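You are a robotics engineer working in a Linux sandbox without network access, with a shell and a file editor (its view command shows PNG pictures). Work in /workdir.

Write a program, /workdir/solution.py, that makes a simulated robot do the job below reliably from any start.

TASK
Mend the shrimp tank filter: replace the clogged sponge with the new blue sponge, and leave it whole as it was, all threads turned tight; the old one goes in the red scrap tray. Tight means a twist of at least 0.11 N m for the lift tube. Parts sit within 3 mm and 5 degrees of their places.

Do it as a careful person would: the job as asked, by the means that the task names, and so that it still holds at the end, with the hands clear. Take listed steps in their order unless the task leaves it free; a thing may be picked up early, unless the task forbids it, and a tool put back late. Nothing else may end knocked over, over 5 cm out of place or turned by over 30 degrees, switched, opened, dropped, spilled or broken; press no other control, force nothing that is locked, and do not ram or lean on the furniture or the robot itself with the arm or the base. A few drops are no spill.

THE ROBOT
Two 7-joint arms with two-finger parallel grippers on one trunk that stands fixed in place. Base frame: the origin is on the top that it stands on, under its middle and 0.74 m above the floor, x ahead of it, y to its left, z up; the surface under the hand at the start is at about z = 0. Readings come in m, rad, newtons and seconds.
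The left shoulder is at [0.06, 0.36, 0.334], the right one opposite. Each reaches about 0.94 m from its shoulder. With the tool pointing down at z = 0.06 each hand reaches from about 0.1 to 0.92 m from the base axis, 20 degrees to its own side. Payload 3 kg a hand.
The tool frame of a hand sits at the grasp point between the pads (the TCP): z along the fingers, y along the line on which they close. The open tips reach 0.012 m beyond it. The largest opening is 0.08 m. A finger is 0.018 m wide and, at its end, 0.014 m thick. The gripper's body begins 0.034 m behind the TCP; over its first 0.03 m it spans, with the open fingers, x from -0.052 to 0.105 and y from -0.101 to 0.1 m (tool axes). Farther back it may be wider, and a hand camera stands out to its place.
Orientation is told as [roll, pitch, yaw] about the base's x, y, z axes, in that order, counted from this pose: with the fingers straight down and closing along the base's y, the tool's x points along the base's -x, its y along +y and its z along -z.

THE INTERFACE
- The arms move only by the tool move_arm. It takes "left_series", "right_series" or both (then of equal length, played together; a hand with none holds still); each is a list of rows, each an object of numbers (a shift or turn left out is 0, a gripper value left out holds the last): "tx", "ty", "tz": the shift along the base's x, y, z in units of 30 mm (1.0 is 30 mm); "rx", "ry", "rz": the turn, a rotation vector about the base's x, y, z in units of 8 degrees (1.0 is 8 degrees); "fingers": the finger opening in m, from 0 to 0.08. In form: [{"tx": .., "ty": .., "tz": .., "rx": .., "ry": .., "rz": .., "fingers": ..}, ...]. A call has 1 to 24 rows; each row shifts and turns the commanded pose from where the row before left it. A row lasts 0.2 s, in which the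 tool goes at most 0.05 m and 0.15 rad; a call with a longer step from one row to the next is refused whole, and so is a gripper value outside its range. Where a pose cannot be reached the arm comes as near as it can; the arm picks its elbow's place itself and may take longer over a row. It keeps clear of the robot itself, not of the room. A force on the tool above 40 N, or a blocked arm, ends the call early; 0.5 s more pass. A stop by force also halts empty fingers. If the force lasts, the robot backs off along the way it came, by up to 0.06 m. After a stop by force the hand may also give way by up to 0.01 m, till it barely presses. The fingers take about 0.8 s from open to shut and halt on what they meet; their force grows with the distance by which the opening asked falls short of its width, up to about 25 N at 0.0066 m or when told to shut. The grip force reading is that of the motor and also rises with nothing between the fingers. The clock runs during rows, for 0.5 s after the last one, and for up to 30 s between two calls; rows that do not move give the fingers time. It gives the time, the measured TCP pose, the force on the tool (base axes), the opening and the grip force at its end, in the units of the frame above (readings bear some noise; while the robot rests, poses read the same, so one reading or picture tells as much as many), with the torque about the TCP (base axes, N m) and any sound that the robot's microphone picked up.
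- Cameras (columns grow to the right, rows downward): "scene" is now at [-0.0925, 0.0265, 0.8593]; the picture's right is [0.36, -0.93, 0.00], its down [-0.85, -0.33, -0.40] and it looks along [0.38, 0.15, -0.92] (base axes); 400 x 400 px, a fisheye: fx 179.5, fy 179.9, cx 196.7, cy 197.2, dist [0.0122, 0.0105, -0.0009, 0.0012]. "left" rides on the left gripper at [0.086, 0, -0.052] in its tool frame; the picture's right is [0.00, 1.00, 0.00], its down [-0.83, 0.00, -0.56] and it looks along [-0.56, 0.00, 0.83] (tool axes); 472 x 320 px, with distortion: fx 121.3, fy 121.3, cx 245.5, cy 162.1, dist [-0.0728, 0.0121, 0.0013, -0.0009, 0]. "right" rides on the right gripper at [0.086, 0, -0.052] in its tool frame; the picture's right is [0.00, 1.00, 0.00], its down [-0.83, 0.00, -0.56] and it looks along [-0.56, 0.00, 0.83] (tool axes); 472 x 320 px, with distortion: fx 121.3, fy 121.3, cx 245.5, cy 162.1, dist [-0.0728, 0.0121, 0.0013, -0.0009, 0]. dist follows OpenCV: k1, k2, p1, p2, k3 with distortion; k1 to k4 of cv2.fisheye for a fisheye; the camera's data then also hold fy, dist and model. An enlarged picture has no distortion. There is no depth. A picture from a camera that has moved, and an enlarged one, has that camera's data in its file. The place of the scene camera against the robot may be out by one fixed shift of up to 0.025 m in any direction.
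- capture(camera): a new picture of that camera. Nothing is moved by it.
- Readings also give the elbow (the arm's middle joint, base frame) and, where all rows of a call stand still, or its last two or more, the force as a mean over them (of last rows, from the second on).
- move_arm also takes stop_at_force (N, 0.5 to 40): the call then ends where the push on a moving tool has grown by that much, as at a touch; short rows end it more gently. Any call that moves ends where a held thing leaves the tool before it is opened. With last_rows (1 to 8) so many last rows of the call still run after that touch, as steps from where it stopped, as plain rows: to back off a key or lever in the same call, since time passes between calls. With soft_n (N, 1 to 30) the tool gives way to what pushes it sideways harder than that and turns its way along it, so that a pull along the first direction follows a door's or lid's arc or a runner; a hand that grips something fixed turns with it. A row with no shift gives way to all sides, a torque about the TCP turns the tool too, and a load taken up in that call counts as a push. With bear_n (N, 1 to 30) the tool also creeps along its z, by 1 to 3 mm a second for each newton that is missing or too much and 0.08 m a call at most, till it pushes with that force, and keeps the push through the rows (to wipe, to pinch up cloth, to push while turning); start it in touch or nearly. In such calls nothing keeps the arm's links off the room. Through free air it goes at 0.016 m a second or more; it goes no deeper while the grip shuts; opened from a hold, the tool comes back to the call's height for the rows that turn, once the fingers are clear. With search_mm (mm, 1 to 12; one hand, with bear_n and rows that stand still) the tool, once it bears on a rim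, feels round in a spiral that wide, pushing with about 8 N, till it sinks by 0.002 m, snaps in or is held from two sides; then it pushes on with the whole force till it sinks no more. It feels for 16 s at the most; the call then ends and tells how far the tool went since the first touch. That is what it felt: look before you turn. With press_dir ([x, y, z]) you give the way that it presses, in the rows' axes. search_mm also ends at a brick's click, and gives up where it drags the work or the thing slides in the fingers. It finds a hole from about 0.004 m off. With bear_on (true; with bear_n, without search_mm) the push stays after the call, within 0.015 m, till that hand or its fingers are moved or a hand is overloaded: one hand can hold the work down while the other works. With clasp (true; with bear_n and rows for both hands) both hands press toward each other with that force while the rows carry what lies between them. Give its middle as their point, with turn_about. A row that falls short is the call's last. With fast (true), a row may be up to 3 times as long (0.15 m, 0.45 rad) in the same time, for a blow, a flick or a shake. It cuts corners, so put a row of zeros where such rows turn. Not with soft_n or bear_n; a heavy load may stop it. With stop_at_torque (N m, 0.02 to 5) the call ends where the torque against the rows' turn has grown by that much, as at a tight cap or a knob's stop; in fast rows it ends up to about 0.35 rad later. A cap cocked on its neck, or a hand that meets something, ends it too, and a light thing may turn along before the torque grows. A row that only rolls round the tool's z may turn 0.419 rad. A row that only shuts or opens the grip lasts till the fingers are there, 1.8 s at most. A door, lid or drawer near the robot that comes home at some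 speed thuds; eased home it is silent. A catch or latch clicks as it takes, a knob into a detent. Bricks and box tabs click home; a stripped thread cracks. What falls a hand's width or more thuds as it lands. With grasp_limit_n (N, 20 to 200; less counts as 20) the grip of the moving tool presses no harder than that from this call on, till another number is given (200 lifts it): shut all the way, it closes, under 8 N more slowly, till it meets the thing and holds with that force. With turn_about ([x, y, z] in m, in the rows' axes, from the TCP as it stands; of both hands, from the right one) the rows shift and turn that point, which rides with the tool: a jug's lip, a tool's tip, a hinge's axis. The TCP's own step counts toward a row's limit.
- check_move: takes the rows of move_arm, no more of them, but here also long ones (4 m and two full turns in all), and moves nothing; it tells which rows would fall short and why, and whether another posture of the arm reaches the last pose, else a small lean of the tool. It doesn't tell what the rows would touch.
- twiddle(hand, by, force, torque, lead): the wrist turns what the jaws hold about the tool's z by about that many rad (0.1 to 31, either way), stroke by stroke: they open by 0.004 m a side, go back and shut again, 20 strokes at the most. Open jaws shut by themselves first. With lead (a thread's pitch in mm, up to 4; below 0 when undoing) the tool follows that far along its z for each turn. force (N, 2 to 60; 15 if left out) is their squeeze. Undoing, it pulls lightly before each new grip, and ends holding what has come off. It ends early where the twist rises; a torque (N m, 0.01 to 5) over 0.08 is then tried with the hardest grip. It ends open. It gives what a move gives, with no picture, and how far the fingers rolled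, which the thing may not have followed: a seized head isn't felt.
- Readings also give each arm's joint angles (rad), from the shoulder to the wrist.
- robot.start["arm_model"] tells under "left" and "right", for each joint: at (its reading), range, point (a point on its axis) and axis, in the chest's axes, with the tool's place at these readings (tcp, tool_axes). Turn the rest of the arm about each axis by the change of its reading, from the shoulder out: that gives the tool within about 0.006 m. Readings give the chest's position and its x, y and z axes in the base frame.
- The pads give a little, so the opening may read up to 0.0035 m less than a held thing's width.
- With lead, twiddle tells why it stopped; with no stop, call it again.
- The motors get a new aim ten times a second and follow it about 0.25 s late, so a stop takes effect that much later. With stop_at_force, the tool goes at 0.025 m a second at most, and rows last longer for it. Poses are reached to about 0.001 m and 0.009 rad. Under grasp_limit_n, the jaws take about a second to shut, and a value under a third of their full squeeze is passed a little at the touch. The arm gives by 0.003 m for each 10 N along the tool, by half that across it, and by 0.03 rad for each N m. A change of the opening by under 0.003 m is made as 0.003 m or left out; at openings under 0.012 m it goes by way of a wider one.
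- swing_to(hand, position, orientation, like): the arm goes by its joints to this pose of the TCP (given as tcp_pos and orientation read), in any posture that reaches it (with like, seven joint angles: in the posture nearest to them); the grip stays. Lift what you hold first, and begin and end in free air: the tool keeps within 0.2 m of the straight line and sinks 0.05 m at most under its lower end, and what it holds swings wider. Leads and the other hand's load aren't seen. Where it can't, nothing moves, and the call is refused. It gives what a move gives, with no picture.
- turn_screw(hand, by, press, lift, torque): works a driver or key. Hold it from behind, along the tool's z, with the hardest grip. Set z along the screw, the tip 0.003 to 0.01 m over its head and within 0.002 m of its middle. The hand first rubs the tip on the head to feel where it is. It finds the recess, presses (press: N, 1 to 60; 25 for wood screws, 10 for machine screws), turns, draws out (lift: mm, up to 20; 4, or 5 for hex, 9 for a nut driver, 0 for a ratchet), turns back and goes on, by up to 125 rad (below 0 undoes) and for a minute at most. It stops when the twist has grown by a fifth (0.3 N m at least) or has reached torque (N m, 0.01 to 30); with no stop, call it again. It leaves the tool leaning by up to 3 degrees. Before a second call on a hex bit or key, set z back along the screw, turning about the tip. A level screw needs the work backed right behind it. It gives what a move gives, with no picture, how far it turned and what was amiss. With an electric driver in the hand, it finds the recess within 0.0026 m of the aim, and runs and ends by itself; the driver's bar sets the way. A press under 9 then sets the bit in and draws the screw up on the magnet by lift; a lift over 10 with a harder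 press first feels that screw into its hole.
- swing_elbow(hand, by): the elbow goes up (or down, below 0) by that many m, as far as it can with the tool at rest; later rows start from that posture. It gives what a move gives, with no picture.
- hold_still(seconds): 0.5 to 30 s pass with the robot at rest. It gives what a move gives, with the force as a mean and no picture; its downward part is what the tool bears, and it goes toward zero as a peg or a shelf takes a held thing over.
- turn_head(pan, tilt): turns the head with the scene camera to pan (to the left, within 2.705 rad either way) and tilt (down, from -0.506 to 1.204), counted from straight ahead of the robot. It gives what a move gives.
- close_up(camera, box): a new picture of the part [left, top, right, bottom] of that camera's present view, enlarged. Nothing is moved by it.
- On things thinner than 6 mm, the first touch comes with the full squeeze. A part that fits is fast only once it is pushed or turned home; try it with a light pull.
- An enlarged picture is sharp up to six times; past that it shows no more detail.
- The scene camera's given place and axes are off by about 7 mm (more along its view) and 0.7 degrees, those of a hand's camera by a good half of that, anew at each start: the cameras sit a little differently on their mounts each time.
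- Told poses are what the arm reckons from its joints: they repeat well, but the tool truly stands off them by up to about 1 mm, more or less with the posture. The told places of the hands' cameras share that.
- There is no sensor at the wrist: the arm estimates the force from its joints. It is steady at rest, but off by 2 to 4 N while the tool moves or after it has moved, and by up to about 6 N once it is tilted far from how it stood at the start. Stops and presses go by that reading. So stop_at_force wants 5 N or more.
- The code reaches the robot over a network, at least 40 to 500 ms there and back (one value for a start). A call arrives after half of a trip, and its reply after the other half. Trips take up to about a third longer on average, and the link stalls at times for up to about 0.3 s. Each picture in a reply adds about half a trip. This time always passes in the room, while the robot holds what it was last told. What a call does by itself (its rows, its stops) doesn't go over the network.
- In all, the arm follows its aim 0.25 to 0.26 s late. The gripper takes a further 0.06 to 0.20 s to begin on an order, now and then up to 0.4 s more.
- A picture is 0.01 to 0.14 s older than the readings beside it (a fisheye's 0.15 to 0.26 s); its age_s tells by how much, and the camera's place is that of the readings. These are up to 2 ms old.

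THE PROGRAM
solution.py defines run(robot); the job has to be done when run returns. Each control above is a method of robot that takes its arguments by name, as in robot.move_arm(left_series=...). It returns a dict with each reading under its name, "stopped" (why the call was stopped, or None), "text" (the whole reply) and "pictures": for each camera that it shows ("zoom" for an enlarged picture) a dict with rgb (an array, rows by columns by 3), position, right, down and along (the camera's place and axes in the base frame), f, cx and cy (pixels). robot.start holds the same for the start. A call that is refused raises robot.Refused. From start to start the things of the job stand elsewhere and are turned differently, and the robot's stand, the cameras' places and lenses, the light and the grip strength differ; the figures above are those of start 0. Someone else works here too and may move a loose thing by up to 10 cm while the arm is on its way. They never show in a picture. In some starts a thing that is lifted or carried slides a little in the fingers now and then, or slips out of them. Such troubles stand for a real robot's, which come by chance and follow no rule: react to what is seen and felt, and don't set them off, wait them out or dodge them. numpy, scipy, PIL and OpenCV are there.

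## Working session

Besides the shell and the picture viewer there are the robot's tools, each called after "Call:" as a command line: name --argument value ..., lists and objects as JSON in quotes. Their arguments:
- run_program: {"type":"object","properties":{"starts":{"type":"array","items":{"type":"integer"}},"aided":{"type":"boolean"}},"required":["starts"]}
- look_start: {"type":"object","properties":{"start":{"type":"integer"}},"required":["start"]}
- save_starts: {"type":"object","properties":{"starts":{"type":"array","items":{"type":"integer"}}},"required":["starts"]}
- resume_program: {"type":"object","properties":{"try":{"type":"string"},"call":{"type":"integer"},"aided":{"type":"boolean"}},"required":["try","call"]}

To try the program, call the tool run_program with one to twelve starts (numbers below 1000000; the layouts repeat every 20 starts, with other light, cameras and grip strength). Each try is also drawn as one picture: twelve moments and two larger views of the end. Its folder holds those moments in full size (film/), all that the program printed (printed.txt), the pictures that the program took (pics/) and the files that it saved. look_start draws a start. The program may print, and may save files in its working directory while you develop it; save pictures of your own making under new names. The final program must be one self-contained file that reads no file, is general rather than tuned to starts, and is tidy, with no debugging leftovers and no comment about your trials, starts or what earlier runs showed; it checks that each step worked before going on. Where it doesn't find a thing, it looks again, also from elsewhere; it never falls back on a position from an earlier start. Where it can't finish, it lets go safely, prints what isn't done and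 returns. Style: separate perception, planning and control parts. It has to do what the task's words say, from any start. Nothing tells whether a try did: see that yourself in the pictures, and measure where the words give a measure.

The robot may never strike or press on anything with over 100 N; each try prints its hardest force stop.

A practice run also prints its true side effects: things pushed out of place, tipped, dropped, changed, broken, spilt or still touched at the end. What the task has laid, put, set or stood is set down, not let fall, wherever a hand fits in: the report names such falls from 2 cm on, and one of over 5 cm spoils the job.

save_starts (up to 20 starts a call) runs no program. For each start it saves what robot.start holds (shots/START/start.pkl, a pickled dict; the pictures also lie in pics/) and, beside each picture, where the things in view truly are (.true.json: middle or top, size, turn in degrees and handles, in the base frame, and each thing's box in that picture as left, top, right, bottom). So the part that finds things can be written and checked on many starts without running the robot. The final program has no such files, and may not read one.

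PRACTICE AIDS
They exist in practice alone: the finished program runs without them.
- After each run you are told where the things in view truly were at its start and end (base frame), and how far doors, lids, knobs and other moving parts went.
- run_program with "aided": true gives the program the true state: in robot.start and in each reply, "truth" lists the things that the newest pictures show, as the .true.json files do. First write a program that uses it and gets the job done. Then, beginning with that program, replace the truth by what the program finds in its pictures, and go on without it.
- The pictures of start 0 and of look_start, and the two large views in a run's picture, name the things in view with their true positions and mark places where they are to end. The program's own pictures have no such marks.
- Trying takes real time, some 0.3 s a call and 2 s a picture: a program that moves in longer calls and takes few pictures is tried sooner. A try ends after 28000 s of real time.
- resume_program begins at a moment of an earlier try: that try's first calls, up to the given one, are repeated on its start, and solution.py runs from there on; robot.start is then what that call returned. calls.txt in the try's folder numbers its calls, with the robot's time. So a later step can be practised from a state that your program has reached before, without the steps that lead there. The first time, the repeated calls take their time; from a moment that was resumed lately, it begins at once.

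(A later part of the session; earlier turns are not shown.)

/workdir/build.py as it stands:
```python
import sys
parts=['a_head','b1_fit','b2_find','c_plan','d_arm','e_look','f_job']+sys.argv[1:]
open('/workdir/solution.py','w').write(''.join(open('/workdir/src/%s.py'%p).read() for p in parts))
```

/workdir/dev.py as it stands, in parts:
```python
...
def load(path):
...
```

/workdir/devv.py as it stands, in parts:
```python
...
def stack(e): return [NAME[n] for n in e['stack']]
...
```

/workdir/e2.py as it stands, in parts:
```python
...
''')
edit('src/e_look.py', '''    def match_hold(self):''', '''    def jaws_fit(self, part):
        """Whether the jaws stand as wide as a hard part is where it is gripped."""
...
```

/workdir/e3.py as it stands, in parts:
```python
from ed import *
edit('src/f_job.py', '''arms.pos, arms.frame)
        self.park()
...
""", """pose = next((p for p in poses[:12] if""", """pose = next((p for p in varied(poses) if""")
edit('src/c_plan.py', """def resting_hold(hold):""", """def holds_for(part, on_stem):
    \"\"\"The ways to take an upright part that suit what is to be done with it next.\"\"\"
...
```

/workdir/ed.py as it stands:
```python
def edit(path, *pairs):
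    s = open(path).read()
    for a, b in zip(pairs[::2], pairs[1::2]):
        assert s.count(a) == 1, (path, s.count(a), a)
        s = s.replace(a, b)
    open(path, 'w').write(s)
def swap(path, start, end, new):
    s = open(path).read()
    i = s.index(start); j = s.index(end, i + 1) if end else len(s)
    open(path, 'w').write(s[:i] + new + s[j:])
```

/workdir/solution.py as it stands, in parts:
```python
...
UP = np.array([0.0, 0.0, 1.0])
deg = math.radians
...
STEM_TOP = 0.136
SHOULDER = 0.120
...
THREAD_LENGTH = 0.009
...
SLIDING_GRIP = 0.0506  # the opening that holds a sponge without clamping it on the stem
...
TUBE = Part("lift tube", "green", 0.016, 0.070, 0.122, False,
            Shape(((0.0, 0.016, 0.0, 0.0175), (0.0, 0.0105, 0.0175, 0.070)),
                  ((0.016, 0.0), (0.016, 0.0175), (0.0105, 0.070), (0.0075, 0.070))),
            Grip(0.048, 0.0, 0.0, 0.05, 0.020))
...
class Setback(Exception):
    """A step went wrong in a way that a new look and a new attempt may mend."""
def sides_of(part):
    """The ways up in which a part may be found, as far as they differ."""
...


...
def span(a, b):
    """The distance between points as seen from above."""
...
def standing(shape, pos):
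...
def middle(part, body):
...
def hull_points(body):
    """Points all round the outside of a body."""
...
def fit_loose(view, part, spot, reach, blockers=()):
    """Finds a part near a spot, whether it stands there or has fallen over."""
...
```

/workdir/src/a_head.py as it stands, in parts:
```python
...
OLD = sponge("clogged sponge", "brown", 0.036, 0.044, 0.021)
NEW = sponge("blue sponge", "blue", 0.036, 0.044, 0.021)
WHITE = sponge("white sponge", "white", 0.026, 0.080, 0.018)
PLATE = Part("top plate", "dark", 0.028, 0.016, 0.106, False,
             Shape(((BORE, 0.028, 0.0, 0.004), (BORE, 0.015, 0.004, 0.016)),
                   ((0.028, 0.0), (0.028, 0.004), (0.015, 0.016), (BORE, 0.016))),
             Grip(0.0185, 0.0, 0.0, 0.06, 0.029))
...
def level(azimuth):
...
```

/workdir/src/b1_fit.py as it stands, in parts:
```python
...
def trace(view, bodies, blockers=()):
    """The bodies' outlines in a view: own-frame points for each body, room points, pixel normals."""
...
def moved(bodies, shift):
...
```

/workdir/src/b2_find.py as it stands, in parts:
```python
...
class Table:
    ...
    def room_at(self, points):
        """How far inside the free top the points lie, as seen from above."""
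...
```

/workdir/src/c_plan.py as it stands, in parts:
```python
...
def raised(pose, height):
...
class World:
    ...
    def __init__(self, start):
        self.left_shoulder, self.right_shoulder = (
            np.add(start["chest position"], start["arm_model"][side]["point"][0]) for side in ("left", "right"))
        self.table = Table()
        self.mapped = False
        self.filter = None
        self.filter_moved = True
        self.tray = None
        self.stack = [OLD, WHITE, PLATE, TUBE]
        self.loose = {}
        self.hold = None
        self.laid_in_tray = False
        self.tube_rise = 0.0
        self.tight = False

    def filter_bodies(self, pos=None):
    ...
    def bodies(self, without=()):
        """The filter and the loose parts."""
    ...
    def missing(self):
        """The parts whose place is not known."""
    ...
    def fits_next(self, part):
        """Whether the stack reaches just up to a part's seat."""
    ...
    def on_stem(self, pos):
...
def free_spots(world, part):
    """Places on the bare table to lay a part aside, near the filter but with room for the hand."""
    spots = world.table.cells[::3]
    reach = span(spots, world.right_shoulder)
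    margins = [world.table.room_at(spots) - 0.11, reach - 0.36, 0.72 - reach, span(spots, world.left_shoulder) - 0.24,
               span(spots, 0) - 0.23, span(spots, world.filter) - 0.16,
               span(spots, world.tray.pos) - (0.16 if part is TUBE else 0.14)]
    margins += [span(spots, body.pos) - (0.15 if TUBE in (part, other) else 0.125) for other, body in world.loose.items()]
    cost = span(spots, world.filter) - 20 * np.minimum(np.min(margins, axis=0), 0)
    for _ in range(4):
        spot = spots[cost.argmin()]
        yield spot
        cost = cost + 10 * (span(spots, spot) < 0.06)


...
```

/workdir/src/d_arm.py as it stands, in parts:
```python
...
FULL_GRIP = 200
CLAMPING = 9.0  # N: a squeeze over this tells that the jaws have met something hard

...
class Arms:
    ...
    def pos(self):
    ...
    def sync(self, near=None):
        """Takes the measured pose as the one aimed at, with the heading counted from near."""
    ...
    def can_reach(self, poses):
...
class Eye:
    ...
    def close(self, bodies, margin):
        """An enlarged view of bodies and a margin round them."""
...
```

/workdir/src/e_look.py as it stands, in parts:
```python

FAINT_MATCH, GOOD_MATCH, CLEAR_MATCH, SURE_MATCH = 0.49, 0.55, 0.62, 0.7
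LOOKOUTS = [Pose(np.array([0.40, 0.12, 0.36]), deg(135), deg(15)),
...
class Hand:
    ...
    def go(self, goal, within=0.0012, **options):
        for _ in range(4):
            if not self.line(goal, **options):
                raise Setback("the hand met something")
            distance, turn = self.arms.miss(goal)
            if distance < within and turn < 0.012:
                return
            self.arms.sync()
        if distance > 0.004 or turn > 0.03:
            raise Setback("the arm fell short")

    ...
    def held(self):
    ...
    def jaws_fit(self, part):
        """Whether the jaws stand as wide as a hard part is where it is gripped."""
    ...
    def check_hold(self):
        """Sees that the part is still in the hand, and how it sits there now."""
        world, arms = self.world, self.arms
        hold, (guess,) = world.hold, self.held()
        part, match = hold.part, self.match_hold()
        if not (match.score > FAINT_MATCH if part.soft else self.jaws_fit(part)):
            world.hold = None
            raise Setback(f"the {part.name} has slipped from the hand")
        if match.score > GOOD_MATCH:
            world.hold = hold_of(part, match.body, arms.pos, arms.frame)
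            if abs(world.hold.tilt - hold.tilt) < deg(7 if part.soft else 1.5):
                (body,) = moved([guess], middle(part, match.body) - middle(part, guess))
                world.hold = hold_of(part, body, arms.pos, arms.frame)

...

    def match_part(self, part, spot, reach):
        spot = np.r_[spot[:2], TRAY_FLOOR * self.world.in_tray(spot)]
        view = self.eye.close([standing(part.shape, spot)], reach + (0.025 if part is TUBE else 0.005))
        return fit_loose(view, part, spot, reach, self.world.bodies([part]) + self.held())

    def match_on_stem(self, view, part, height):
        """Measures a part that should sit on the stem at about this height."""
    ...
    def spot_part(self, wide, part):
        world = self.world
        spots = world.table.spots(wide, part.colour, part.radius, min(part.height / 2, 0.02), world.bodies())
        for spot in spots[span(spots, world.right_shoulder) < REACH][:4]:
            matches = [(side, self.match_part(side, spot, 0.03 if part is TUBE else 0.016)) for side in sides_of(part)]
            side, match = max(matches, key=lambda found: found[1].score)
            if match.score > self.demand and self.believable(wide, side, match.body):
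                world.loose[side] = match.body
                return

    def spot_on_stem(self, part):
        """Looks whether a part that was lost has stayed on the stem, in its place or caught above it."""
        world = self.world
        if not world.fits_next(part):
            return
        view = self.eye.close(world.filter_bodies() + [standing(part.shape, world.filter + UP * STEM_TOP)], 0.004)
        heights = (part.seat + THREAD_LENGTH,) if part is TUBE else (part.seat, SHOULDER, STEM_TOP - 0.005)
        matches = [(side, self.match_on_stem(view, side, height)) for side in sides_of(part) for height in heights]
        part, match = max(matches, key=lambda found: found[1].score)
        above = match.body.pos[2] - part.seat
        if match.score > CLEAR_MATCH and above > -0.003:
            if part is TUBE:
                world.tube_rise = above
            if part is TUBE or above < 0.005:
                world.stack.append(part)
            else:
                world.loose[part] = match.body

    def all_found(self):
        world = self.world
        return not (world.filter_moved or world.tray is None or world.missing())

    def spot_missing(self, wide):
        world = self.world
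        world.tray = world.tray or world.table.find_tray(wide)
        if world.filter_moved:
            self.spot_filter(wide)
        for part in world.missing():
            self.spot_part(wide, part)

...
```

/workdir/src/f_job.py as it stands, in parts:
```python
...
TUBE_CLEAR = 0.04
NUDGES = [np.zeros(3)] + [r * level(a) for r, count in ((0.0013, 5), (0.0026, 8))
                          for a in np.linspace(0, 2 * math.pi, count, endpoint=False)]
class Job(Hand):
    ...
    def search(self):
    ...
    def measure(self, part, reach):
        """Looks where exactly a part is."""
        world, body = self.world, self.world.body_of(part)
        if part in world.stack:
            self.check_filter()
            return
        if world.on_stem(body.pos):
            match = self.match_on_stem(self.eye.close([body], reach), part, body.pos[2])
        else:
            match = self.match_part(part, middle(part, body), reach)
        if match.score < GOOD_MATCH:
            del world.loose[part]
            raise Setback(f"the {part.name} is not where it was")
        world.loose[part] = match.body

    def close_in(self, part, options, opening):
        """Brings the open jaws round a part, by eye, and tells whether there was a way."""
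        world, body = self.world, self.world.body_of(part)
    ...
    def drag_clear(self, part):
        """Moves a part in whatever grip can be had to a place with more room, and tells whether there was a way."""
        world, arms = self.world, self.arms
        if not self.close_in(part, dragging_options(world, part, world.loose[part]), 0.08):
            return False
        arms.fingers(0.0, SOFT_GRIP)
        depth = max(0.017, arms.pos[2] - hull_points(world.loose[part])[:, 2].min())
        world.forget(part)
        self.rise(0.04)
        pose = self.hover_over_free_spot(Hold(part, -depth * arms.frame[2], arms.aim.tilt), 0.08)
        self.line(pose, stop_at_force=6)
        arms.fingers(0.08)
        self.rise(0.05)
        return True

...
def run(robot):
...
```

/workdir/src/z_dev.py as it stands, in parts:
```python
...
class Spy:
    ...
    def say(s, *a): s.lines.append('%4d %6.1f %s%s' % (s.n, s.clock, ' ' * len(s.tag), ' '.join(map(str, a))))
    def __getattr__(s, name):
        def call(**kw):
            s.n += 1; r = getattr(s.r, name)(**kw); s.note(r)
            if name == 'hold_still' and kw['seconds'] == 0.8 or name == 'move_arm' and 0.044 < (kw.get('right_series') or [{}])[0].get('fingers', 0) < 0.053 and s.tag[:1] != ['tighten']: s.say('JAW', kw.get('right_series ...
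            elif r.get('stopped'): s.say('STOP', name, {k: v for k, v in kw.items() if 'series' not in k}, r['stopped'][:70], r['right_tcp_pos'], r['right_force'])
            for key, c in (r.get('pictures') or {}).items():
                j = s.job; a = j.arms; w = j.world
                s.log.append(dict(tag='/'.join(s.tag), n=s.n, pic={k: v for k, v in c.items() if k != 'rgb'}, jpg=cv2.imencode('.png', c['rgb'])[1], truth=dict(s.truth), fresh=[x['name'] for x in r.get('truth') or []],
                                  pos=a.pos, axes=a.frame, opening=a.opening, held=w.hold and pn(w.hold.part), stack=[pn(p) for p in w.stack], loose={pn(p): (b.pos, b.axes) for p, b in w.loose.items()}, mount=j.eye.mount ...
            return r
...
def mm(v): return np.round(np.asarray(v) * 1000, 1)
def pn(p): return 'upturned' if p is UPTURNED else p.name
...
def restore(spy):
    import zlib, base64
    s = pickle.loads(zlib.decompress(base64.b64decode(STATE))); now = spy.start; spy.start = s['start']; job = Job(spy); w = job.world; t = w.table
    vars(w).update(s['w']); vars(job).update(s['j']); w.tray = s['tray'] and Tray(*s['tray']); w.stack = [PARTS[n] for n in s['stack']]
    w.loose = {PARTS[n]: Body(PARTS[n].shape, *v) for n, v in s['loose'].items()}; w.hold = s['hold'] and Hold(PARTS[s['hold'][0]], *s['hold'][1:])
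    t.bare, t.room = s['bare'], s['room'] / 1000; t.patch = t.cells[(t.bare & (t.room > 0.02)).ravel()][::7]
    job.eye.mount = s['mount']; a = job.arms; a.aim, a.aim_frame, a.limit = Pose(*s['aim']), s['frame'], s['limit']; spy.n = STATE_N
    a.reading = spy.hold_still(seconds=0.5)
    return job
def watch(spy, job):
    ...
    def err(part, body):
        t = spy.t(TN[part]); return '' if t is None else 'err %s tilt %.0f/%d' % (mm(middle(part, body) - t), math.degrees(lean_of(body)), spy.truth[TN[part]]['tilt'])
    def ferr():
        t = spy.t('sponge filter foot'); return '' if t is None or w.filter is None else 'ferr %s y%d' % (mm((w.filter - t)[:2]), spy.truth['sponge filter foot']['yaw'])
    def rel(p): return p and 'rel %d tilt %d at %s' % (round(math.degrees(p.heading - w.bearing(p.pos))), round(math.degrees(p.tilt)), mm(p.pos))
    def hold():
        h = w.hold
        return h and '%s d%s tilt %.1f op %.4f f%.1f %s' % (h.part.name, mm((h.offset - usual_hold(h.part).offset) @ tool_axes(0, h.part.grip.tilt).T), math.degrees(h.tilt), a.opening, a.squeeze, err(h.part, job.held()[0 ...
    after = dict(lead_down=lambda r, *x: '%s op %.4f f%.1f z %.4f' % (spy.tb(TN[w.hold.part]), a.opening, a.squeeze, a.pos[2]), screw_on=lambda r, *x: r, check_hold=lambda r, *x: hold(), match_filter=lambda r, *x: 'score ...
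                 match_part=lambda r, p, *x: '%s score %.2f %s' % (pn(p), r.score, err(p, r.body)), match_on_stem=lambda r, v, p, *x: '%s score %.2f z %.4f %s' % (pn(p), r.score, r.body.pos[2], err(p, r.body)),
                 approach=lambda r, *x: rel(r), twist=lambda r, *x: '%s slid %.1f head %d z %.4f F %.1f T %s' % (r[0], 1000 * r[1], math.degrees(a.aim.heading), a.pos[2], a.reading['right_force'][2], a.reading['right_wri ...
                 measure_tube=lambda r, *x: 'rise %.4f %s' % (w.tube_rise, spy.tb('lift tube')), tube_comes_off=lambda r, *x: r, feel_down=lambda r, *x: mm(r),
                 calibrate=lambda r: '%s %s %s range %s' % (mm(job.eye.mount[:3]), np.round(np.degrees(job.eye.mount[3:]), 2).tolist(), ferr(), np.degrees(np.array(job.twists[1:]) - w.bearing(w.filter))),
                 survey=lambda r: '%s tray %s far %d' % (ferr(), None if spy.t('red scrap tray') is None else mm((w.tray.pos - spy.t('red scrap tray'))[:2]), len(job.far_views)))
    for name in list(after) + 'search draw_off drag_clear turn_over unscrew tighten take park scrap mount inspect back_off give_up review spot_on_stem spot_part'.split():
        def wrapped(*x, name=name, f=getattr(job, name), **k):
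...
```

```bash
cd /workdir && cat > e4.py <<'EOF'
from ed import *
edit('src/e_look.py',
 'FAINT_MATCH, GOOD_MATCH, CLEAR_MATCH, SURE_MATCH = 0.49, 0.55, 0.62, 0.7', 'FAINT_MATCH, GOOD_MATCH, CLEAR_MATCH, SURE_MATCH = 0.4, 0.55, 0.62, 0.7',
 '''        if not (match.score > FAINT_MATCH if part.soft else self.jaws_fit(part)):''',
 '''        enough = FAINT_MATCH if arms.squeeze > TOUCHING else CLEAR_MATCH
        if not (match.score > enough if part.soft else self.jaws_fit(part)):''',
 '''        self.arms.sync()
        self.go(raised(self.arms.aim, height), within=0.003, speed=speed)
''', '''        """Goes straight up, as far as the arm can."""
        self.arms.sync()
        while height > 0.02 and not self.arms.can_reach([raised(self.arms.aim, height)]):
            height -= 0.02
        self.go(raised(self.arms.aim, height), within=0.003, speed=speed)
''',
 '''    def match_part(self, part, spot, reach):
''', '''    def match_part(self, part, spot, reach):
        """Looks for a part near a spot. Returns it, as the way up that it lies, and its match."""
''',
 '''        return fit_loose(view, part, spot, reach, self.world.bodies([part]) + self.held())
''', '''        blockers = self.world.bodies([part]) + self.held()
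        matches = [(side, fit_loose(view, side, spot, reach, blockers)) for side in sides_of(part)]
        return max(matches, key=lambda found: found[1].score + 0.07 * (found[0] is part))
''',
 '''            matches = [(side, self.match_part(side, spot, 0.03 if part is TUBE else 0.016)) for side in sides_of(part)]
            side, match = max(matches, key=lambda found: found[1].score)
''', '''            side, match = self.match_part(part, spot, 0.03 if part is TUBE else 0.016)
''')
swap('src/e_look.py', '    def spot_on_stem(self, part):', '    def all_found(self):', '''    def spot_on_stem(self, *sides):
        """Looks whether a part is on the stem, one of these ways up, in its place or caught above it."""
        world, part = self.world, sides[0]
        if not world.fits_next(part):
            return
        view = self.eye.close(world.filter_bodies() + [standing(part.shape, world.filter + UP * STEM_TOP)], 0.004)
        heights = (part.seat + THREAD_LENGTH,) if part is TUBE else (part.seat, SHOULDER, STEM_TOP - 0.005)
        matches = [(side, self.match_on_stem(view, side, height)) for side in sides for height in heights]
        for side, match in sorted(matches, key=lambda found: -found[1].score):
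            above = match.body.pos[2] - side.seat
            if match.score > CLEAR_MATCH and above > -0.003:
                if side is TUBE:
                    world.tube_rise = above
                if side is TUBE or above < 0.005:
                    world.stack.append(side)
                else:
                    world.loose[side] = match.body
                return

''')
edit('src/d_arm.py', '''CLAMPING = 9.0''', '''TOUCHING = 0.5  # N: empty jaws at rest squeeze less than this
CLAMPING = 9.0''')
edit('src/c_plan.py', '''        self.hold = None
        self.laid_in_tray''', '''        self.cramped = []
        self.hold = None
        self.laid_in_tray''', '''    cost = span(spots, world.filter) - 20''', '''    margins += [span(spots, place) - 0.08 for place in world.cramped]
    cost = span(spots, world.filter) - 20''')
edit('src/f_job.py', '''                    for part in world.missing():
                        self.spot_on_stem(part)''', '''                    for part in world.missing():
                        self.spot_on_stem(*sides_of(part))''',
 '''        depth = max(0.017, arms.pos[2] - hull_points(world.loose[part])[:, 2].min())
''', '''        depth = max(0.017, arms.pos[2] - hull_points(world.loose[part])[:, 2].min())
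        world.cramped.append(arms.pos)
''',
 '''        if world.on_stem(body.pos):
            match = self.match_on_stem(self.eye.close([body], reach), part, body.pos[2])
        else:
            match = self.match_part(part, middle(part, body), reach)
        if match.score < GOOD_MATCH:
            del world.loose[part]
            raise Setback(f"the {part.name} is not where it was")
        world.loose[part] = match.body
''', '''        if world.on_stem(body.pos):
            side, match = part, self.match_on_stem(self.eye.close([body], reach), part, body.pos[2])
        else:
            side, match = self.match_part(part, middle(part, body), reach)
        del world.loose[part]
        if match.score < GOOD_MATCH:
            raise Setback(f"the {part.name} is not where it was")
        world.loose[side] = match.body
        if side is not part:
            raise Setback(f"the {part.name} lies the other way up")
''',
 '''        world, arms = self.world, self.arms
        while arms.aim.heading > low + deg(3):
''', '''        world, arms = self.world, self.arms
        lowest = arms.pos[2] - 0.007
        while arms.aim.heading > low + deg(3) and arms.pos[2] > lowest:
''')
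edit('src/z_dev.py', "match_part=lambda r, p, *x: '%s score %.2f %s' % (pn(p), r.score, err(p, r.body))", "match_part=lambda r, p, *x: '%s score %.2f %s' % (pn(r[0]), r[1].score, err(r[0], r[1].body))",
 "s = pickle.loads(zlib.decompress(base64.b64decode(STATE))); now = spy.start;", "now = spy.start; STATE_N, s = min([(n, pickle.loads(zlib.decompress(base64.b64decode(x)))) for n, x in STATE], key=lambda x: np.linalg.norm(x[1]['aim'][0] - now['right_tcp_pos']));",
 "0.044 < (kw.get('right_series') or [{}])[0].get('fingers', 0) < 0.053 and s.tag[:1] != ['tighten']", "(kw.get('right_series') or [{}])[0].get('fingers', 0) == SLIDING_GRIP")
EOF
python3 e4.py && cat > resume.py <<'EOF'
"""python3 resume.py RUN:CALL [RUN:CALL...] [extra src...]: dev build that restores the job's state of RUN at CALL (nearest by TCP)"""
import sys, pickle, base64, subprocess
subprocess.run(['python3', 'build.py', 'z_dev'] + [a for a in sys.argv[1:] if ':' not in a])
st = [(int(n), base64.b64encode(pickle.load(open('runs/%s/states.pkl' % r, 'rb'))[int(n)]).decode()) for r, n in (a.split(':') for a in sys.argv[1:] if ':' in a)]
open('solution.py', 'a').write('\nSTATE = %r\n' % st)
EOF
grep -E '==' runs/026_start46/trace.txt | cut -c1-100 | head -32 | tail -24
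```

```text
 137  161.6 == park top plate
 145  171.7   == DROP top plate at [217.1 116.4   0. ] r 0.104 [[0.225, 0.123, 0.008] y109 t180]
 146  171.7 == back_off 
 148  174.3 == search 
 159  180.2 == take white sponge 
 178  199.8 == park white sponge
 188  210.9   == DROP white sponge at [262.2  33.2   0. ] r 0.198 [[0.181, 0.06, 0.028] y-139 t90]
 189  210.9 == back_off 
 191  213.2 == search 
 210  229.3 == take clogged sponge 
 229  254.2 == scrap clogged sponge
 236  262.1 == back_off clogged sponge
 237  262.1 == search clogged sponge
 256  282.3 == scrap clogged sponge
 261  288.5 == back_off clogged sponge
 262  288.5 == search clogged sponge
 273  298.8 == scrap clogged sponge
 284  314.4 == take blue sponge 
 298  326.5 == mount blue sponge
 321  351.4 == take white sponge 
 321  351.4  == drag_clear
 321  351.4 == back_off 
 323  354.9 == take white sponge 
 323  354.9  == drag_clear
```

```bash
cd /workdir && python3 resume.py 026_start46:321 026_start50:195 026_start47:147 027_start61:278 && python3 -c "import solution"
```

```text
(no output)
```

Call:
resume_program --try "026_start50" --call 195 --aided true

```text
start 50: the program ran to its end; ended at 776 s after 497 calls; force stops 0; side effects: none; picture: runs/028_start50/film.png
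truly, at the start (base frame, m): sponge filter foot middle [0.291, 0.142, 0.068], turned -5.0 degrees; filter stone basket middle [0.291, 0.142, 0.032], turned -5.0 degrees; blue sponge middle [0.441, 0.052, 0.018], turned 44.0 degrees; white sponge middle [0.291, 0.142, 0.093], turned -5.0 degrees; filter top plate middle [0.291, 0.142, 0.114], turned -5.0 degrees; lift tube middle [0.291, 0.142, 0.157], turned -5.0 degrees; clogged sponge middle [0.291, 0.142, 0.062], turned -5.0 degrees; filter scrap top [0.422, -0.125, 0.004], turned -73.0 degrees; sponge filter leaflet middle [0.409, 0.404, 0.133], turned -55.0 degrees; red scrap tray middle [0.422, -0.125, 0.015], turned -73.0 degrees
truly, at the end (base frame, m): sponge filter foot middle [0.292, 0.137, 0.068], turned -3.0 degrees; filter stone basket middle [0.292, 0.137, 0.032], turned -3.0 degrees; blue sponge middle [0.293, 0.137, 0.062], turned -30.0 degrees; white sponge middle [0.293, 0.137, 0.093], turned 14.0 degrees; filter top plate middle [0.293, 0.137, 0.114], turned 2.0 degrees; lift tube middle [0.292, 0.137, 0.157], turned 25.0 degrees; clogged sponge middle [0.426, -0.145, 0.022], turned -64.0 degrees; filter scrap top [0.422, -0.125, 0.004], turned -73.0 degrees; sponge filter leaflet middle [0.409, 0.404, 0.133], turned -55.0 degrees; red scrap tray middle [0.422, -0.125, 0.015], turned -73.0 degrees
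undone [] | mount@427:the top plate does not go on the st | park@494:the top plate has slipped from the h
```

Call:
resume_program --try "026_start46" --call 321 --aided true

```text
start 46: the program ran to its end; ended at 818 s after 381 calls; force stops 0; side effects: none; picture: runs/029_start46/film.png
truly, at the start (base frame, m): sponge filter foot middle [0.17, 0.21, 0.068], turned 22.0 degrees; filter stone basket middle [0.17, 0.21, 0.032], turned 22.0 degrees; blue sponge middle [0.266, 0.066, 0.018], turned 84.0 degrees; white sponge middle [0.17, 0.21, 0.093], turned 22.0 degrees; filter top plate middle [0.17, 0.21, 0.114], turned 22.0 degrees; lift tube middle [0.17, 0.21, 0.157], turned 22.0 degrees; clogged sponge middle [0.17, 0.21, 0.062], turned 22.0 degrees; filter scrap top [0.41, -0.043, 0.004], turned -46.0 degrees; sponge filter leaflet middle [0.262, 0.446, 0.133], turned -56.0 degrees; red scrap tray middle [0.41, -0.043, 0.015], turned -46.0 degrees
truly, at the end (base frame, m): sponge filter foot middle [0.167, 0.209, 0.068], turned 21.0 degrees; filter stone basket middle [0.167, 0.209, 0.032], turned 21.0 degrees; blue sponge middle [0.167, 0.209, 0.062], turned 91.0 degrees; white sponge middle [0.167, 0.209, 0.093], turned -179.0 degrees; filter top plate middle [0.166, 0.209, 0.114], turned -88.0 degrees; lift tube middle [0.167, 0.209, 0.157], turned -122.0 degrees; clogged sponge middle [0.395, -0.032, 0.022], turned 11.0 degrees; filter scrap top [0.41, -0.043, 0.004], turned -46.0 degrees; red scrap tray middle [0.41, -0.043, 0.015], turned -46.0 degrees; sponge filter leaflet middle [0.262, 0.446, 0.133], turned -56.0 degrees
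undone [] | take@322:there is no way to the white sponge | take@354:the white sponge has moved | park@485:the top plate has slipped from the h
```

Call:
resume_program --try "026_start47" --call 147 --aided true

```text
start 47: the program ran to its end; ended at 749 s after 420 calls; force stops 0; side effects: none; picture: runs/030_start47/film.png
truly, at the start (base frame, m): sponge filter foot middle [0.303, 0.168, 0.068], turned -113.0 degrees; filter stone basket middle [0.303, 0.168, 0.032], turned -113.0 degrees; blue sponge middle [0.252, -0.001, 0.018], turned -67.0 degrees; white sponge middle [0.303, 0.168, 0.093], turned -113.0 degrees; filter top plate middle [0.303, 0.168, 0.114], turned -113.0 degrees; lift tube middle [0.303, 0.168, 0.157], turned -113.0 degrees; clogged sponge middle [0.303, 0.168, 0.062], turned -113.0 degrees; filter scrap top [0.522, -0.07, 0.004], turned -39.0 degrees; sponge filter leaflet middle [0.416, 0.407, 0.133], turned -30.0 degrees; red scrap tray middle [0.522, -0.07, 0.015], turned -39.0 degrees
truly, at the end (base frame, m): sponge filter foot middle [0.302, 0.168, 0.068], turned -112.0 degrees; filter stone basket middle [0.302, 0.168, 0.032], turned -112.0 degrees; blue sponge middle [0.302, 0.167, 0.062], turned 80.0 degrees; white sponge middle [0.302, 0.168, 0.093], turned -119.0 degrees; filter top plate middle [0.303, 0.168, 0.114], turned -122.0 degrees; lift tube middle [0.302, 0.168, 0.157], turned -98.0 degrees; clogged sponge middle [0.522, -0.073, 0.022], turned -109.0 degrees; filter scrap top [0.521, -0.069, 0.004], turned -39.0 degrees; sponge filter leaflet middle [0.416, 0.407, 0.133], turned -30.0 degrees; red scrap tray middle [0.521, -0.069, 0.015], turned -39.0 degrees
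undone [] | take@323:the top plate has moved | park@387:the top plate has slipped from the h
```

Call:
resume_program --try "027_start61" --call 278 --aided true

```text
start 61: the program ran to its end; ended at 635 s after 271 calls; force stops 0; side effects: none; picture: runs/031_start61/film.png
truly, at the start (base frame, m): sponge filter foot middle [0.251, 0.137, 0.068], turned -27.0 degrees; filter stone basket middle [0.251, 0.137, 0.032], turned -27.0 degrees; blue sponge middle [0.431, 0.164, 0.018], turned 122.0 degrees; white sponge middle [0.251, 0.137, 0.093], turned -27.0 degrees; filter top plate middle [0.251, 0.137, 0.114], turned -27.0 degrees; lift tube middle [0.251, 0.137, 0.157], turned -27.0 degrees; clogged sponge middle [0.251, 0.137, 0.062], turned -27.0 degrees; filter scrap top [0.411, -0.089, 0.004], turned -163.0 degrees; sponge filter leaflet middle [0.489, 0.331, 0.133], turned -47.0 degrees; red scrap tray middle [0.411, -0.089, 0.015], turned -163.0 degrees
truly, at the end (base frame, m): sponge filter foot middle [0.25, 0.134, 0.068], turned -27.0 degrees; filter stone basket middle [0.25, 0.134, 0.032], turned -27.0 degrees; blue sponge middle [0.25, 0.134, 0.062], turned 60.0 degrees; white sponge middle [0.25, 0.135, 0.093], turned -29.0 degrees; filter top plate middle [0.25, 0.135, 0.114], turned -36.0 degrees; lift tube middle [0.25, 0.134, 0.157], turned -98.0 degrees; clogged sponge middle [0.404, -0.091, 0.022], turned -62.0 degrees; filter scrap top [0.411, -0.089, 0.004], turned -163.0 degrees; sponge filter leaflet middle [0.489, 0.331, 0.133], turned -47.0 degrees; red scrap tray middle [0.411, -0.089, 0.015], turned -163.0 degrees
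undone [] | take@302:the hand met something on its way do
```

```bash
cd /workdir; f(){ sed -E 's/^ *([0-9]+) +[0-9.]+ +/\1 /; s/stopped in row ([0-9]+) \(right hand\)://' | grep -vE 'match_filter|fit_held|PRINT|JAW' | cut -c1-150; }; awk '$1>=385 && $1<=530' runs/028_start50/trace.txt | f; echo; awk '$1>=280 && $1<=320' runs/031_start61/trace.txt | f
```

```text
386 STOP move_arm {'stop_at_force': 6}  the force on the tool changed by as mu [0.2938, 0.1421, 0.1402] [-0.1, -0.5, 1.5]
387 check_hold top plate d[-0.1  0.   0.8] tilt 0.3 op 0.0545 f20.8 err [-0.2  0.1  1. ] tilt 0/180
392 STOP move_arm {'stop_at_force': 6}  the force on the tool changed by as mu [0.2929, 0.1441, 0.14] [-0.9, 0.1, 0.8]
393 check_hold top plate d[0.1 0.  0.9] tilt 0.3 op 0.0545 f20.8 err [-0.4  0.2  0.9] tilt 0/179
398 STOP move_arm {'stop_at_force': 6}  the force on the tool changed by as mu [0.2918, 0.145, 0.1401] [-0.2, 0.6, -0.6]
399 check_hold top plate d[0.4 0.  1.1] tilt 0.3 op 0.0545 f21.0 err [-0.6  0.2  1.2] tilt 0/180
403 STOP move_arm {'stop_at_force': 6}  the force on the tool changed by as mu [0.2907, 0.1436, 0.1399] [0.0, 0.5, 0.4]
404 check_hold top plate d[0.1 0.  0.9] tilt 0.3 op 0.0545 f20.2 err [-0.4 -0.3  0.8] tilt 0/180
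408 STOP move_arm {'stop_at_force': 6}  the force on the tool changed by as mu [0.2896, 0.1425, 0.14] [-0.5, 0.0, 1.1]
409 check_hold top plate d[-0.1  0.   0.8] tilt 0.3 op 0.0545 f20.7 err [ 0.6 -0.5  0.8] tilt 0/180
413 STOP move_arm {'stop_at_force': 6}  the force on the tool changed by as mu [0.2898, 0.1403, 0.14] [-0.1, -0.1, -0.4]
414 check_hold top plate d[0.3 0.  1. ] tilt 0.3 op 0.0545 f20.8 err [-0.5  0.5  1. ] tilt 0/180
419 STOP move_arm {'stop_at_force': 6}  the force on the tool changed by as mu [0.2929, 0.1402, 0.1399] [-1.2, -0.5, -0.2]
420 check_hold top plate d[0.1 0.  1. ] tilt 0.3 op 0.0545 f20.8 err [-0.3  0.3  0.9] tilt 0/180
424 STOP move_arm {'stop_at_force': 6}  the force on the tool changed by as mu [0.2934, 0.1398, 0.1396] [0.5, 0.7, 1.5]
425 check_hold top plate d[0.  0.  1.1] tilt 0.3 op 0.0545 f20.4 err [ 0.3 -0.1  0.7] tilt 0/179
427 !! Setback('the top plate does not go on the stem')
427 == back_off upturned
429 check_hold top plate d[0.5 0.  0.9] tilt 0.3 op 0.0545 f20.8 err [0.1 0.4 1.1] tilt 0/179
429 == mount upturned
433 check_hold top plate d[0.1 0.  1.2] tilt 0.3 op 0.0545 f21.0 err [-0.2  0.3  0.7] tilt 0/180
435 check_filter ferr [0.7 0.3] y-5
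438 check_hold top plate d[0.2 0.  1.3] tilt 0.3 op 0.0545 f20.8 err [-0.4  0.3  0.9] tilt 0/180
441 STOP move_arm {'stop_at_force': 6}  the force on the tool changed by as mu [0.2916, 0.1431, 0.1398] [-1.8, 0.1, 0.7]
442 check_hold top plate d[-0.1  0.   1. ] tilt 0.3 op 0.0545 f20.7 err [-0.4  0.1  0.8] tilt 0/180
449 STOP move_arm {'stop_at_force': 6}  the force on the tool changed by as mu [0.2922, 0.1433, 0.14] [-0.8, -0.3, 0.6]
450 check_hold top plate d[-0.   0.   0.8] tilt 0.3 op 0.0545 f20.9 err [0.2 0.3 0.8] tilt 0/180
455 STOP move_arm {'stop_at_force': 6}  the force on the tool changed by as mu [0.2918, 0.1439, 0.1396] [-0.7, 0.6, 0.8]
456 check_hold top plate d[0.2 0.  1.3] tilt 0.3 op 0.0543 f20.8 err [0.5 0.1 0.9] tilt 0/180
461 STOP move_arm {'stop_at_force': 6}  the force on the tool changed by as mu [0.2901, 0.1436, 0.1397] [-1.0, -0.2, 0.8]
462 check_hold top plate d[-0.   0.   1.2] tilt 0.3 op 0.0543 f20.3 err [ 0.  -0.3  0.9] tilt 0/180
467 feel_down [-1.1 -0.8  0. ]
469 STOP move_arm {'stop_at_force': 6}  the force on the tool changed by as muc [0.2908, 0.1425, 0.1239] [0.4, 0.6, 1.6]
473 match_on_stem upturned score 0.87 z 0.1064 err [-0.4  0.   0.4] tilt 0/180
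473 match_on_stem upturned score 0.07 z 0.1182 err [-1.3 -1.5 12.2] tilt 0/180
473 match_on_stem upturned score 0.03 z 0.1336 err [-1.8 -1.9 27.6] tilt 0/180
473 == turn_over 
475 approach rel 70 tilt 88 at [295.3 138.8 120. ]
478 check_filter ferr [ 0.4 -0.3] y-5
486 check_hold top plate d[-13.9   0.   13.1] tilt 88.3 op 0.0543 f20.5 err [ 0.2 -0.7 -0.2] tilt 0/180
488 check_hold top plate d[-13.8   0.   13.2] tilt 88.3 op 0.0543 f20.5 err [ 0.2 -0.7 -0.2] tilt 0/180
488 == park top plate
492 approach rel 150 tilt -36 at [388.7  14.6  28.8]
494 !! Setback('the top plate has slipped from the hand')
494 == back_off 
497 == search 
502 match_part top plate score 0.93 err [ 0.3 -0.8  0. ] tilt 0/0
503 match_part upturned score 0.56 err [ 60.8 -52.1  13.6] tilt 63/0
504 match_on_stem top plate score 0.17 z 0.1039 err [-60.5 140.5 103.9] tilt 0/0
504 match_on_stem top plate score 0.23 z 0.1246 err [-58.9 135.2 124.6] tilt 0/0
504 match_on_stem top plate score 0.24 z 0.1282 err [-60.2 135.9 128.2] tilt 0/0
504 match_on_stem upturned score 0.25 z 0.1054 err [-62.7 138.3 105.4] tilt 0/0
504 match_on_stem upturned score 0.31 z 0.1159 err [-63.1 135.8 115.9] tilt 0/0
504 match_on_stem upturned score 0.24 z 0.1290 err [-58.  136.6 129. ] tilt 0/0
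508 match_part top plate score 0.94 err [ 1.2 -0.6 -0. ] tilt 0/0
508 == take top plate 
510 approach rel 90 tilt 0 at [353.2   2.4  18.5]
513 match_part top plate score 0.87 err [ 0.8 -0.4  0. ] tilt 0/0
518 match_part top plate score 0.87 err [ 1.2 -0.6  0. ] tilt 0/0
522 check_hold top plate d[-0.4  0.   1.3] tilt 0.2 op 0.0289 f21.1 err [ 0.4 -0.4  0.4] tilt 0/0
523 check_hold top plate d[-0.5  0.   1.5] tilt 0.2 op 0.0289 f21.1 err [ 0.4 -0.5  0.6] tilt 0/0
523 == mount top plate
529 check_hold top plate d[0.5 0.  0.7] tilt 0.2 op 0.0289 f20.9 err [-0.3 -0.5  1.1] tilt 0/0

289 match_part blue sponge score 0.78 err [-0.6  0.1 -0. ] tilt 0/180
289 == take blue sponge 
296 approach rel 190 tilt 45 at [187.9  22.1  21. ]
299 match_part blue sponge score 0.93 err [ 0.4 -0.  -0. ] tilt 0/180
302 STOP move_arm {'stop_at_force': 8}  the force on the tool changed by as muc [0.1893, 0.0222, 0.0701] [0.6, -0.5, -0.4]
302 !! Setback('the hand met something on its way down')
302 == back_off 
305 == take blue sponge 
309 approach rel 260 tilt 45 at [185.8  20.4  21. ]
312 match_part blue sponge score 0.93 err [ 0.1  0.  -0. ] tilt 0/180
316 match_part blue sponge score 0.84 err [0.1 0.1 0. ] tilt 0/180
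319 check_hold blue sponge d[0.4 0.  0.8] tilt 45.0 op 0.0468 f2.3 err [-0.1  0.7  1. ] tilt 0/180
320 check_hold blue sponge d[ 0.1  0.  -0.9] tilt 45.0 op 0.0468 f2.3 err [-0.4  0.8 -0.7] tilt 0/180
320 == mount blue sponge
```

```bash
cd /workdir && f(){ sed -E 's/^ *([0-9]+) +[0-9.]+ +/\1 /; s/stopped in row ([0-9]+) \(right hand\)://' | grep -vE 'match_filter|fit_held|PRINT|JAW|match_on' | cut -c1-130; }; awk '$1>=321 && $1<=395' runs/029_start46/trace.txt | f; echo;  awk '$1>=465 && $1<=500' runs/029_start46/trace.txt | f; echo; awk '$1>=370 && $1<=400' runs/030_start47/trace.txt | f
```

```text
322 == take white sponge 
322 approach None
322 == drag_clear
322 approach None
322 !! Setback('there is no way to the white sponge')
322 == back_off 
325 == search 
330 match_part white sponge score 0.81 err [ 0.7 -1.9 -2.2] tilt 90/90
335 match_part white sponge score 0.57 err [356.9 271.2  -1.7] tilt 33/90
336 match_part white sponge score 0.45 err [304.8 261.4  -3. ] tilt 34/90
337 match_part white sponge score 0.38 err [  3.6 -14.3 -12. ] tilt 18/90
338 match_part white sponge score 0.32 err [ 401.1 -360.    -1.8] tilt 30/90
345 match_part white sponge score 0.77 err [-0.3 -1.3 -1.3] tilt 88/90
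345 == take white sponge 
345 approach None
345 == drag_clear
347 approach rel 139 tilt 0 at [180.7  58.7  26.7]
350 match_part white sponge score 0.75 err [-2.7 -2.4  5.5] tilt 92/90
354 match_part white sponge score 0.74 err [ 2.2  2.  -2.7] tilt 89/90
354 !! Setback('the white sponge has moved')
354 == back_off 
357 == take white sponge 
357 approach None
357 == drag_clear
359 approach rel 179 tilt 0 at [183.2  62.   25.3]
362 match_part white sponge score 0.65 err [-0.9 -0.2  0.9] tilt 86/90
368 match_part white sponge score 0.68 err [ 0.1  0.9 -0.6] tilt 91/90
374 approach rel 90 tilt 0 at [355.  120.   25.5]
378 == search 
383 match_part white sponge score 0.81 err [ 0.9 -0.8 -1.6] tilt 91/90
383 == take white sponge 
387 approach rel 360 tilt -33 at [356.6 128.9  26.5]
390 match_part white sponge score 0.70 err [ 0.3 -0.2 -0.3] tilt 90/90
394 match_part white sponge score 0.75 err [ 0.2 -0.2 -0. ] tilt 90/90

467 check_filter ferr [ 0.4 -0.1] y22
476 check_hold top plate d[-14.9   0.   13.6] tilt 87.9 op 0.0545 f31.4 err [ 1.1 -0.4 -0.7] tilt 0/180
478 check_hold top plate d[-14.5   0.   13.6] tilt 87.9 op 0.0545 f31.3 err [ 0.9 -0.3 -0.4] tilt 0/180
478 == park top plate
483 approach rel 200 tilt -36 at [279.8  88.5  28.1]
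485 !! Setback('the top plate has slipped from the hand')
485 == back_off 
488 == search 
493 match_part top plate score 0.95 err [-0.1 -0.6 -0. ] tilt 0/0
498 match_part top plate score 0.46 err [-242.4 -181.1   14.9] tilt 35/0
499 match_part top plate score 0.93 err [ 0.5 -0.4 -0. ] tilt 0/0
499 == take top plate 

376 check_hold top plate d[-12.8   0.   11.7] tilt 78.1 op 0.0545 f28.8 err [ 0.  -0.2  0.2] tilt 0/180
377 check_hold top plate d[-12.8   0.   11.7] tilt 78.1 op 0.0545 f28.8 err [ 0.  -0.2  0.2] tilt 0/180
377 == park top plate
385 approach rel 100 tilt -37 at [254.9  15.   30.2]
387 !! Setback('the top plate has slipped from the hand')
387 == back_off 
390 == search 
395 match_part top plate score 0.95 err [-0.7  0.7 -0. ] tilt 0/0
400 match_part top plate score 0.89 err [-0.5  0.1 -0. ] tilt 0/0
400 == take top plate 
```

```bash
cd /workdir && cat > t_b.py <<'EOF'
import glob,re,collections
res=collections.defaultdict(list)
for r in sorted(glob.glob('runs/02[3-9]_start*')+glob.glob('runs/03*_start*')):
    cur=None
    try: lines=open(r+'/trace.txt').read().split('\n')
    except: continue
    for l in lines:
        m=re.search(r'== (\w+) ?(.*)',l)
        if m and m[1]!='DROP': cur=m[2].strip() if m[1]=='mount' else None; n=0
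        if cur and 'STOP' in l and "'stop_at_force': 6" in l: n+=1
        if cur and 'feel_down' in l: res[cur].append(n)
        if cur and '!!' in l and 'slipped' not in l: res[cur].append(l[-40:])
for k,v in res.items(): print(k,v)
EOF
python3 t_b.py; grep -hE '!!' runs/02[3-9]_*/trace.txt runs/03*/trace.txt | sed -E 's/.*Setback//' | sort | uniq -c | sort -rn | head -30; cat runs/028_start50/printed.txt | tail -3
```

```text
blue sponge [0, 0, 0, 0, 0, 0, 0, 0, 0, 0, 0, 0, 0, 0, 0, 0, 0, 0, 0, 0]
white sponge [0, 0, 0, 0, 0, 0, 0, 0, 0, 0, 0, 0, 0, 0, 0, 0, 0, 0, 0]
top plate [0, 0, 0, 0, 0, 0, 0, 0, 0, "ack('the top plate is not in its place')", 0, 0, 0, 0, 0, 0, 0, 0]
lift tube [0, 0, 0, 0, 0, 0, 0, 0, 0, "etback('the filter is not where it was')", 0, 0, 0, 0, 0, 0, 0, 0]
upturned ["'the top plate does not go on the stem')", 4, 0, 0]
     24 ('the hand met something')
     16 ('the clogged sponge has slipped from the hand')
     14 ('the top plate has slipped from the hand')
     13 ('there is no way to the white sponge')
     12 ('there is no way to the top plate')
     11 ('the white sponge has slipped from the hand')
      9 ('the lift tube has slipped from the hand')
      9 ('the arm fell short')
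      9 ('not everything is to be seen')
      4 ('something has been moved')
      3 ('the top plate is not where it was')
      2 ('the jaws do not stop at the opening asked')
      2 ('the clogged sponge clings to the stem')
      2 ('the blue sponge has slipped from the hand')
      1 ('the white sponge is not where it was')
      1 ('the white sponge has moved')
      1 ('the top plate is not in its place')
      1 ('the top plate has moved')
      1 ('the top plate does not go on the stem')
      1 ('the hand met something on its way down')
      1 ('the filter is not where it was')
      1 ('the clogged sponge has moved')
undone [] | mount@427:the top plate does not go on the st | park@494:the top plate has slipped from the h
```

```bash
cd /workdir && cat > e4.py <<'EOF'
from ed import *
edit('src/e_look.py', 'else self.jaws_fit(part)):', 'else any(map(self.jaws_fit, sides_of(part)))):')
edit('src/f_job.py', '((0.0013, 5), (0.0026, 8))', '((0.0008, 5), (0.0016, 9), (0.0026, 7))')
EOF
python3 e4.py && cat > src/x_move.py <<'EOF'


DROP_MAX = 1
PREPARE_DROP = PREPARE
def PREPARE(spy, job):
    PREPARE_DROP(spy, job)
    w = job.world
    rng = np.random.default_rng(int(spy.start['pictures']['right']['rgb'].sum()) % 100000 + 77)
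    chances = [('filter', 'unscrew', None), ('filter', 'take', PLATE), ('filter', 'take', OLD), ('filter', 'mount', NEW), ('filter', 'mount', PLATE), ('tray', 'scrap', OLD), ('tray', 'scrap', OLD),
               ('part', 'take', NEW), ('part', 'take', NEW), ('part', 'take', WHITE), ('part', 'take', PLATE), ('part', 'take', TUBE)]
    todo = [chances[k] for k in rng.choice(len(chances), 3, replace=False)]
    def shift(pos, own):
        for _ in range(200):
            d = rng.uniform(0.025, 0.10) * level(rng.uniform(0, 2 * math.pi)); p = pos + d
            others = [x for x in [w.filter, w.tray.pos] + [b.pos for b in w.loose.values()] if span(x, pos) > 1e-6]
            if w.table.room_at(p[None])[0] > own and all(span(x, p) > own + 0.06 for x in others) and span(p, w.left_shoulder) > 0.17: return d
        return np.zeros(3)
    for name in ('unscrew', 'take', 'mount', 'scrap'):
        def step(*x, name=name, f=getattr(job, name)):
            part = x[0] if x else w.hold and w.hold.part
            for c in list(todo):
                if c[1] == name and c[2] is part and (c[0] == 'part') == (name == 'take' and part in w.loose):
                    todo.remove(c)
                    if c[0] == 'filter': d = shift(w.filter, 0.075); w.filter = w.filter + d
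                    elif c[0] == 'tray': d = shift(w.tray.pos, 0.09); w.tray = w.tray._replace(pos=w.tray.pos + d)
                    else: d = shift(w.loose[part].pos, 0.04); w.loose[part] = moved([w.loose[part]], d)[0]
                    spy.say('== MOVED', c[0], mm(d)); break
            return f(*x)
        setattr(job, name, step)
EOF
python3 build.py z_dev x_drop x_move && python3 -c "import solution"
```

```text
(no output)
```

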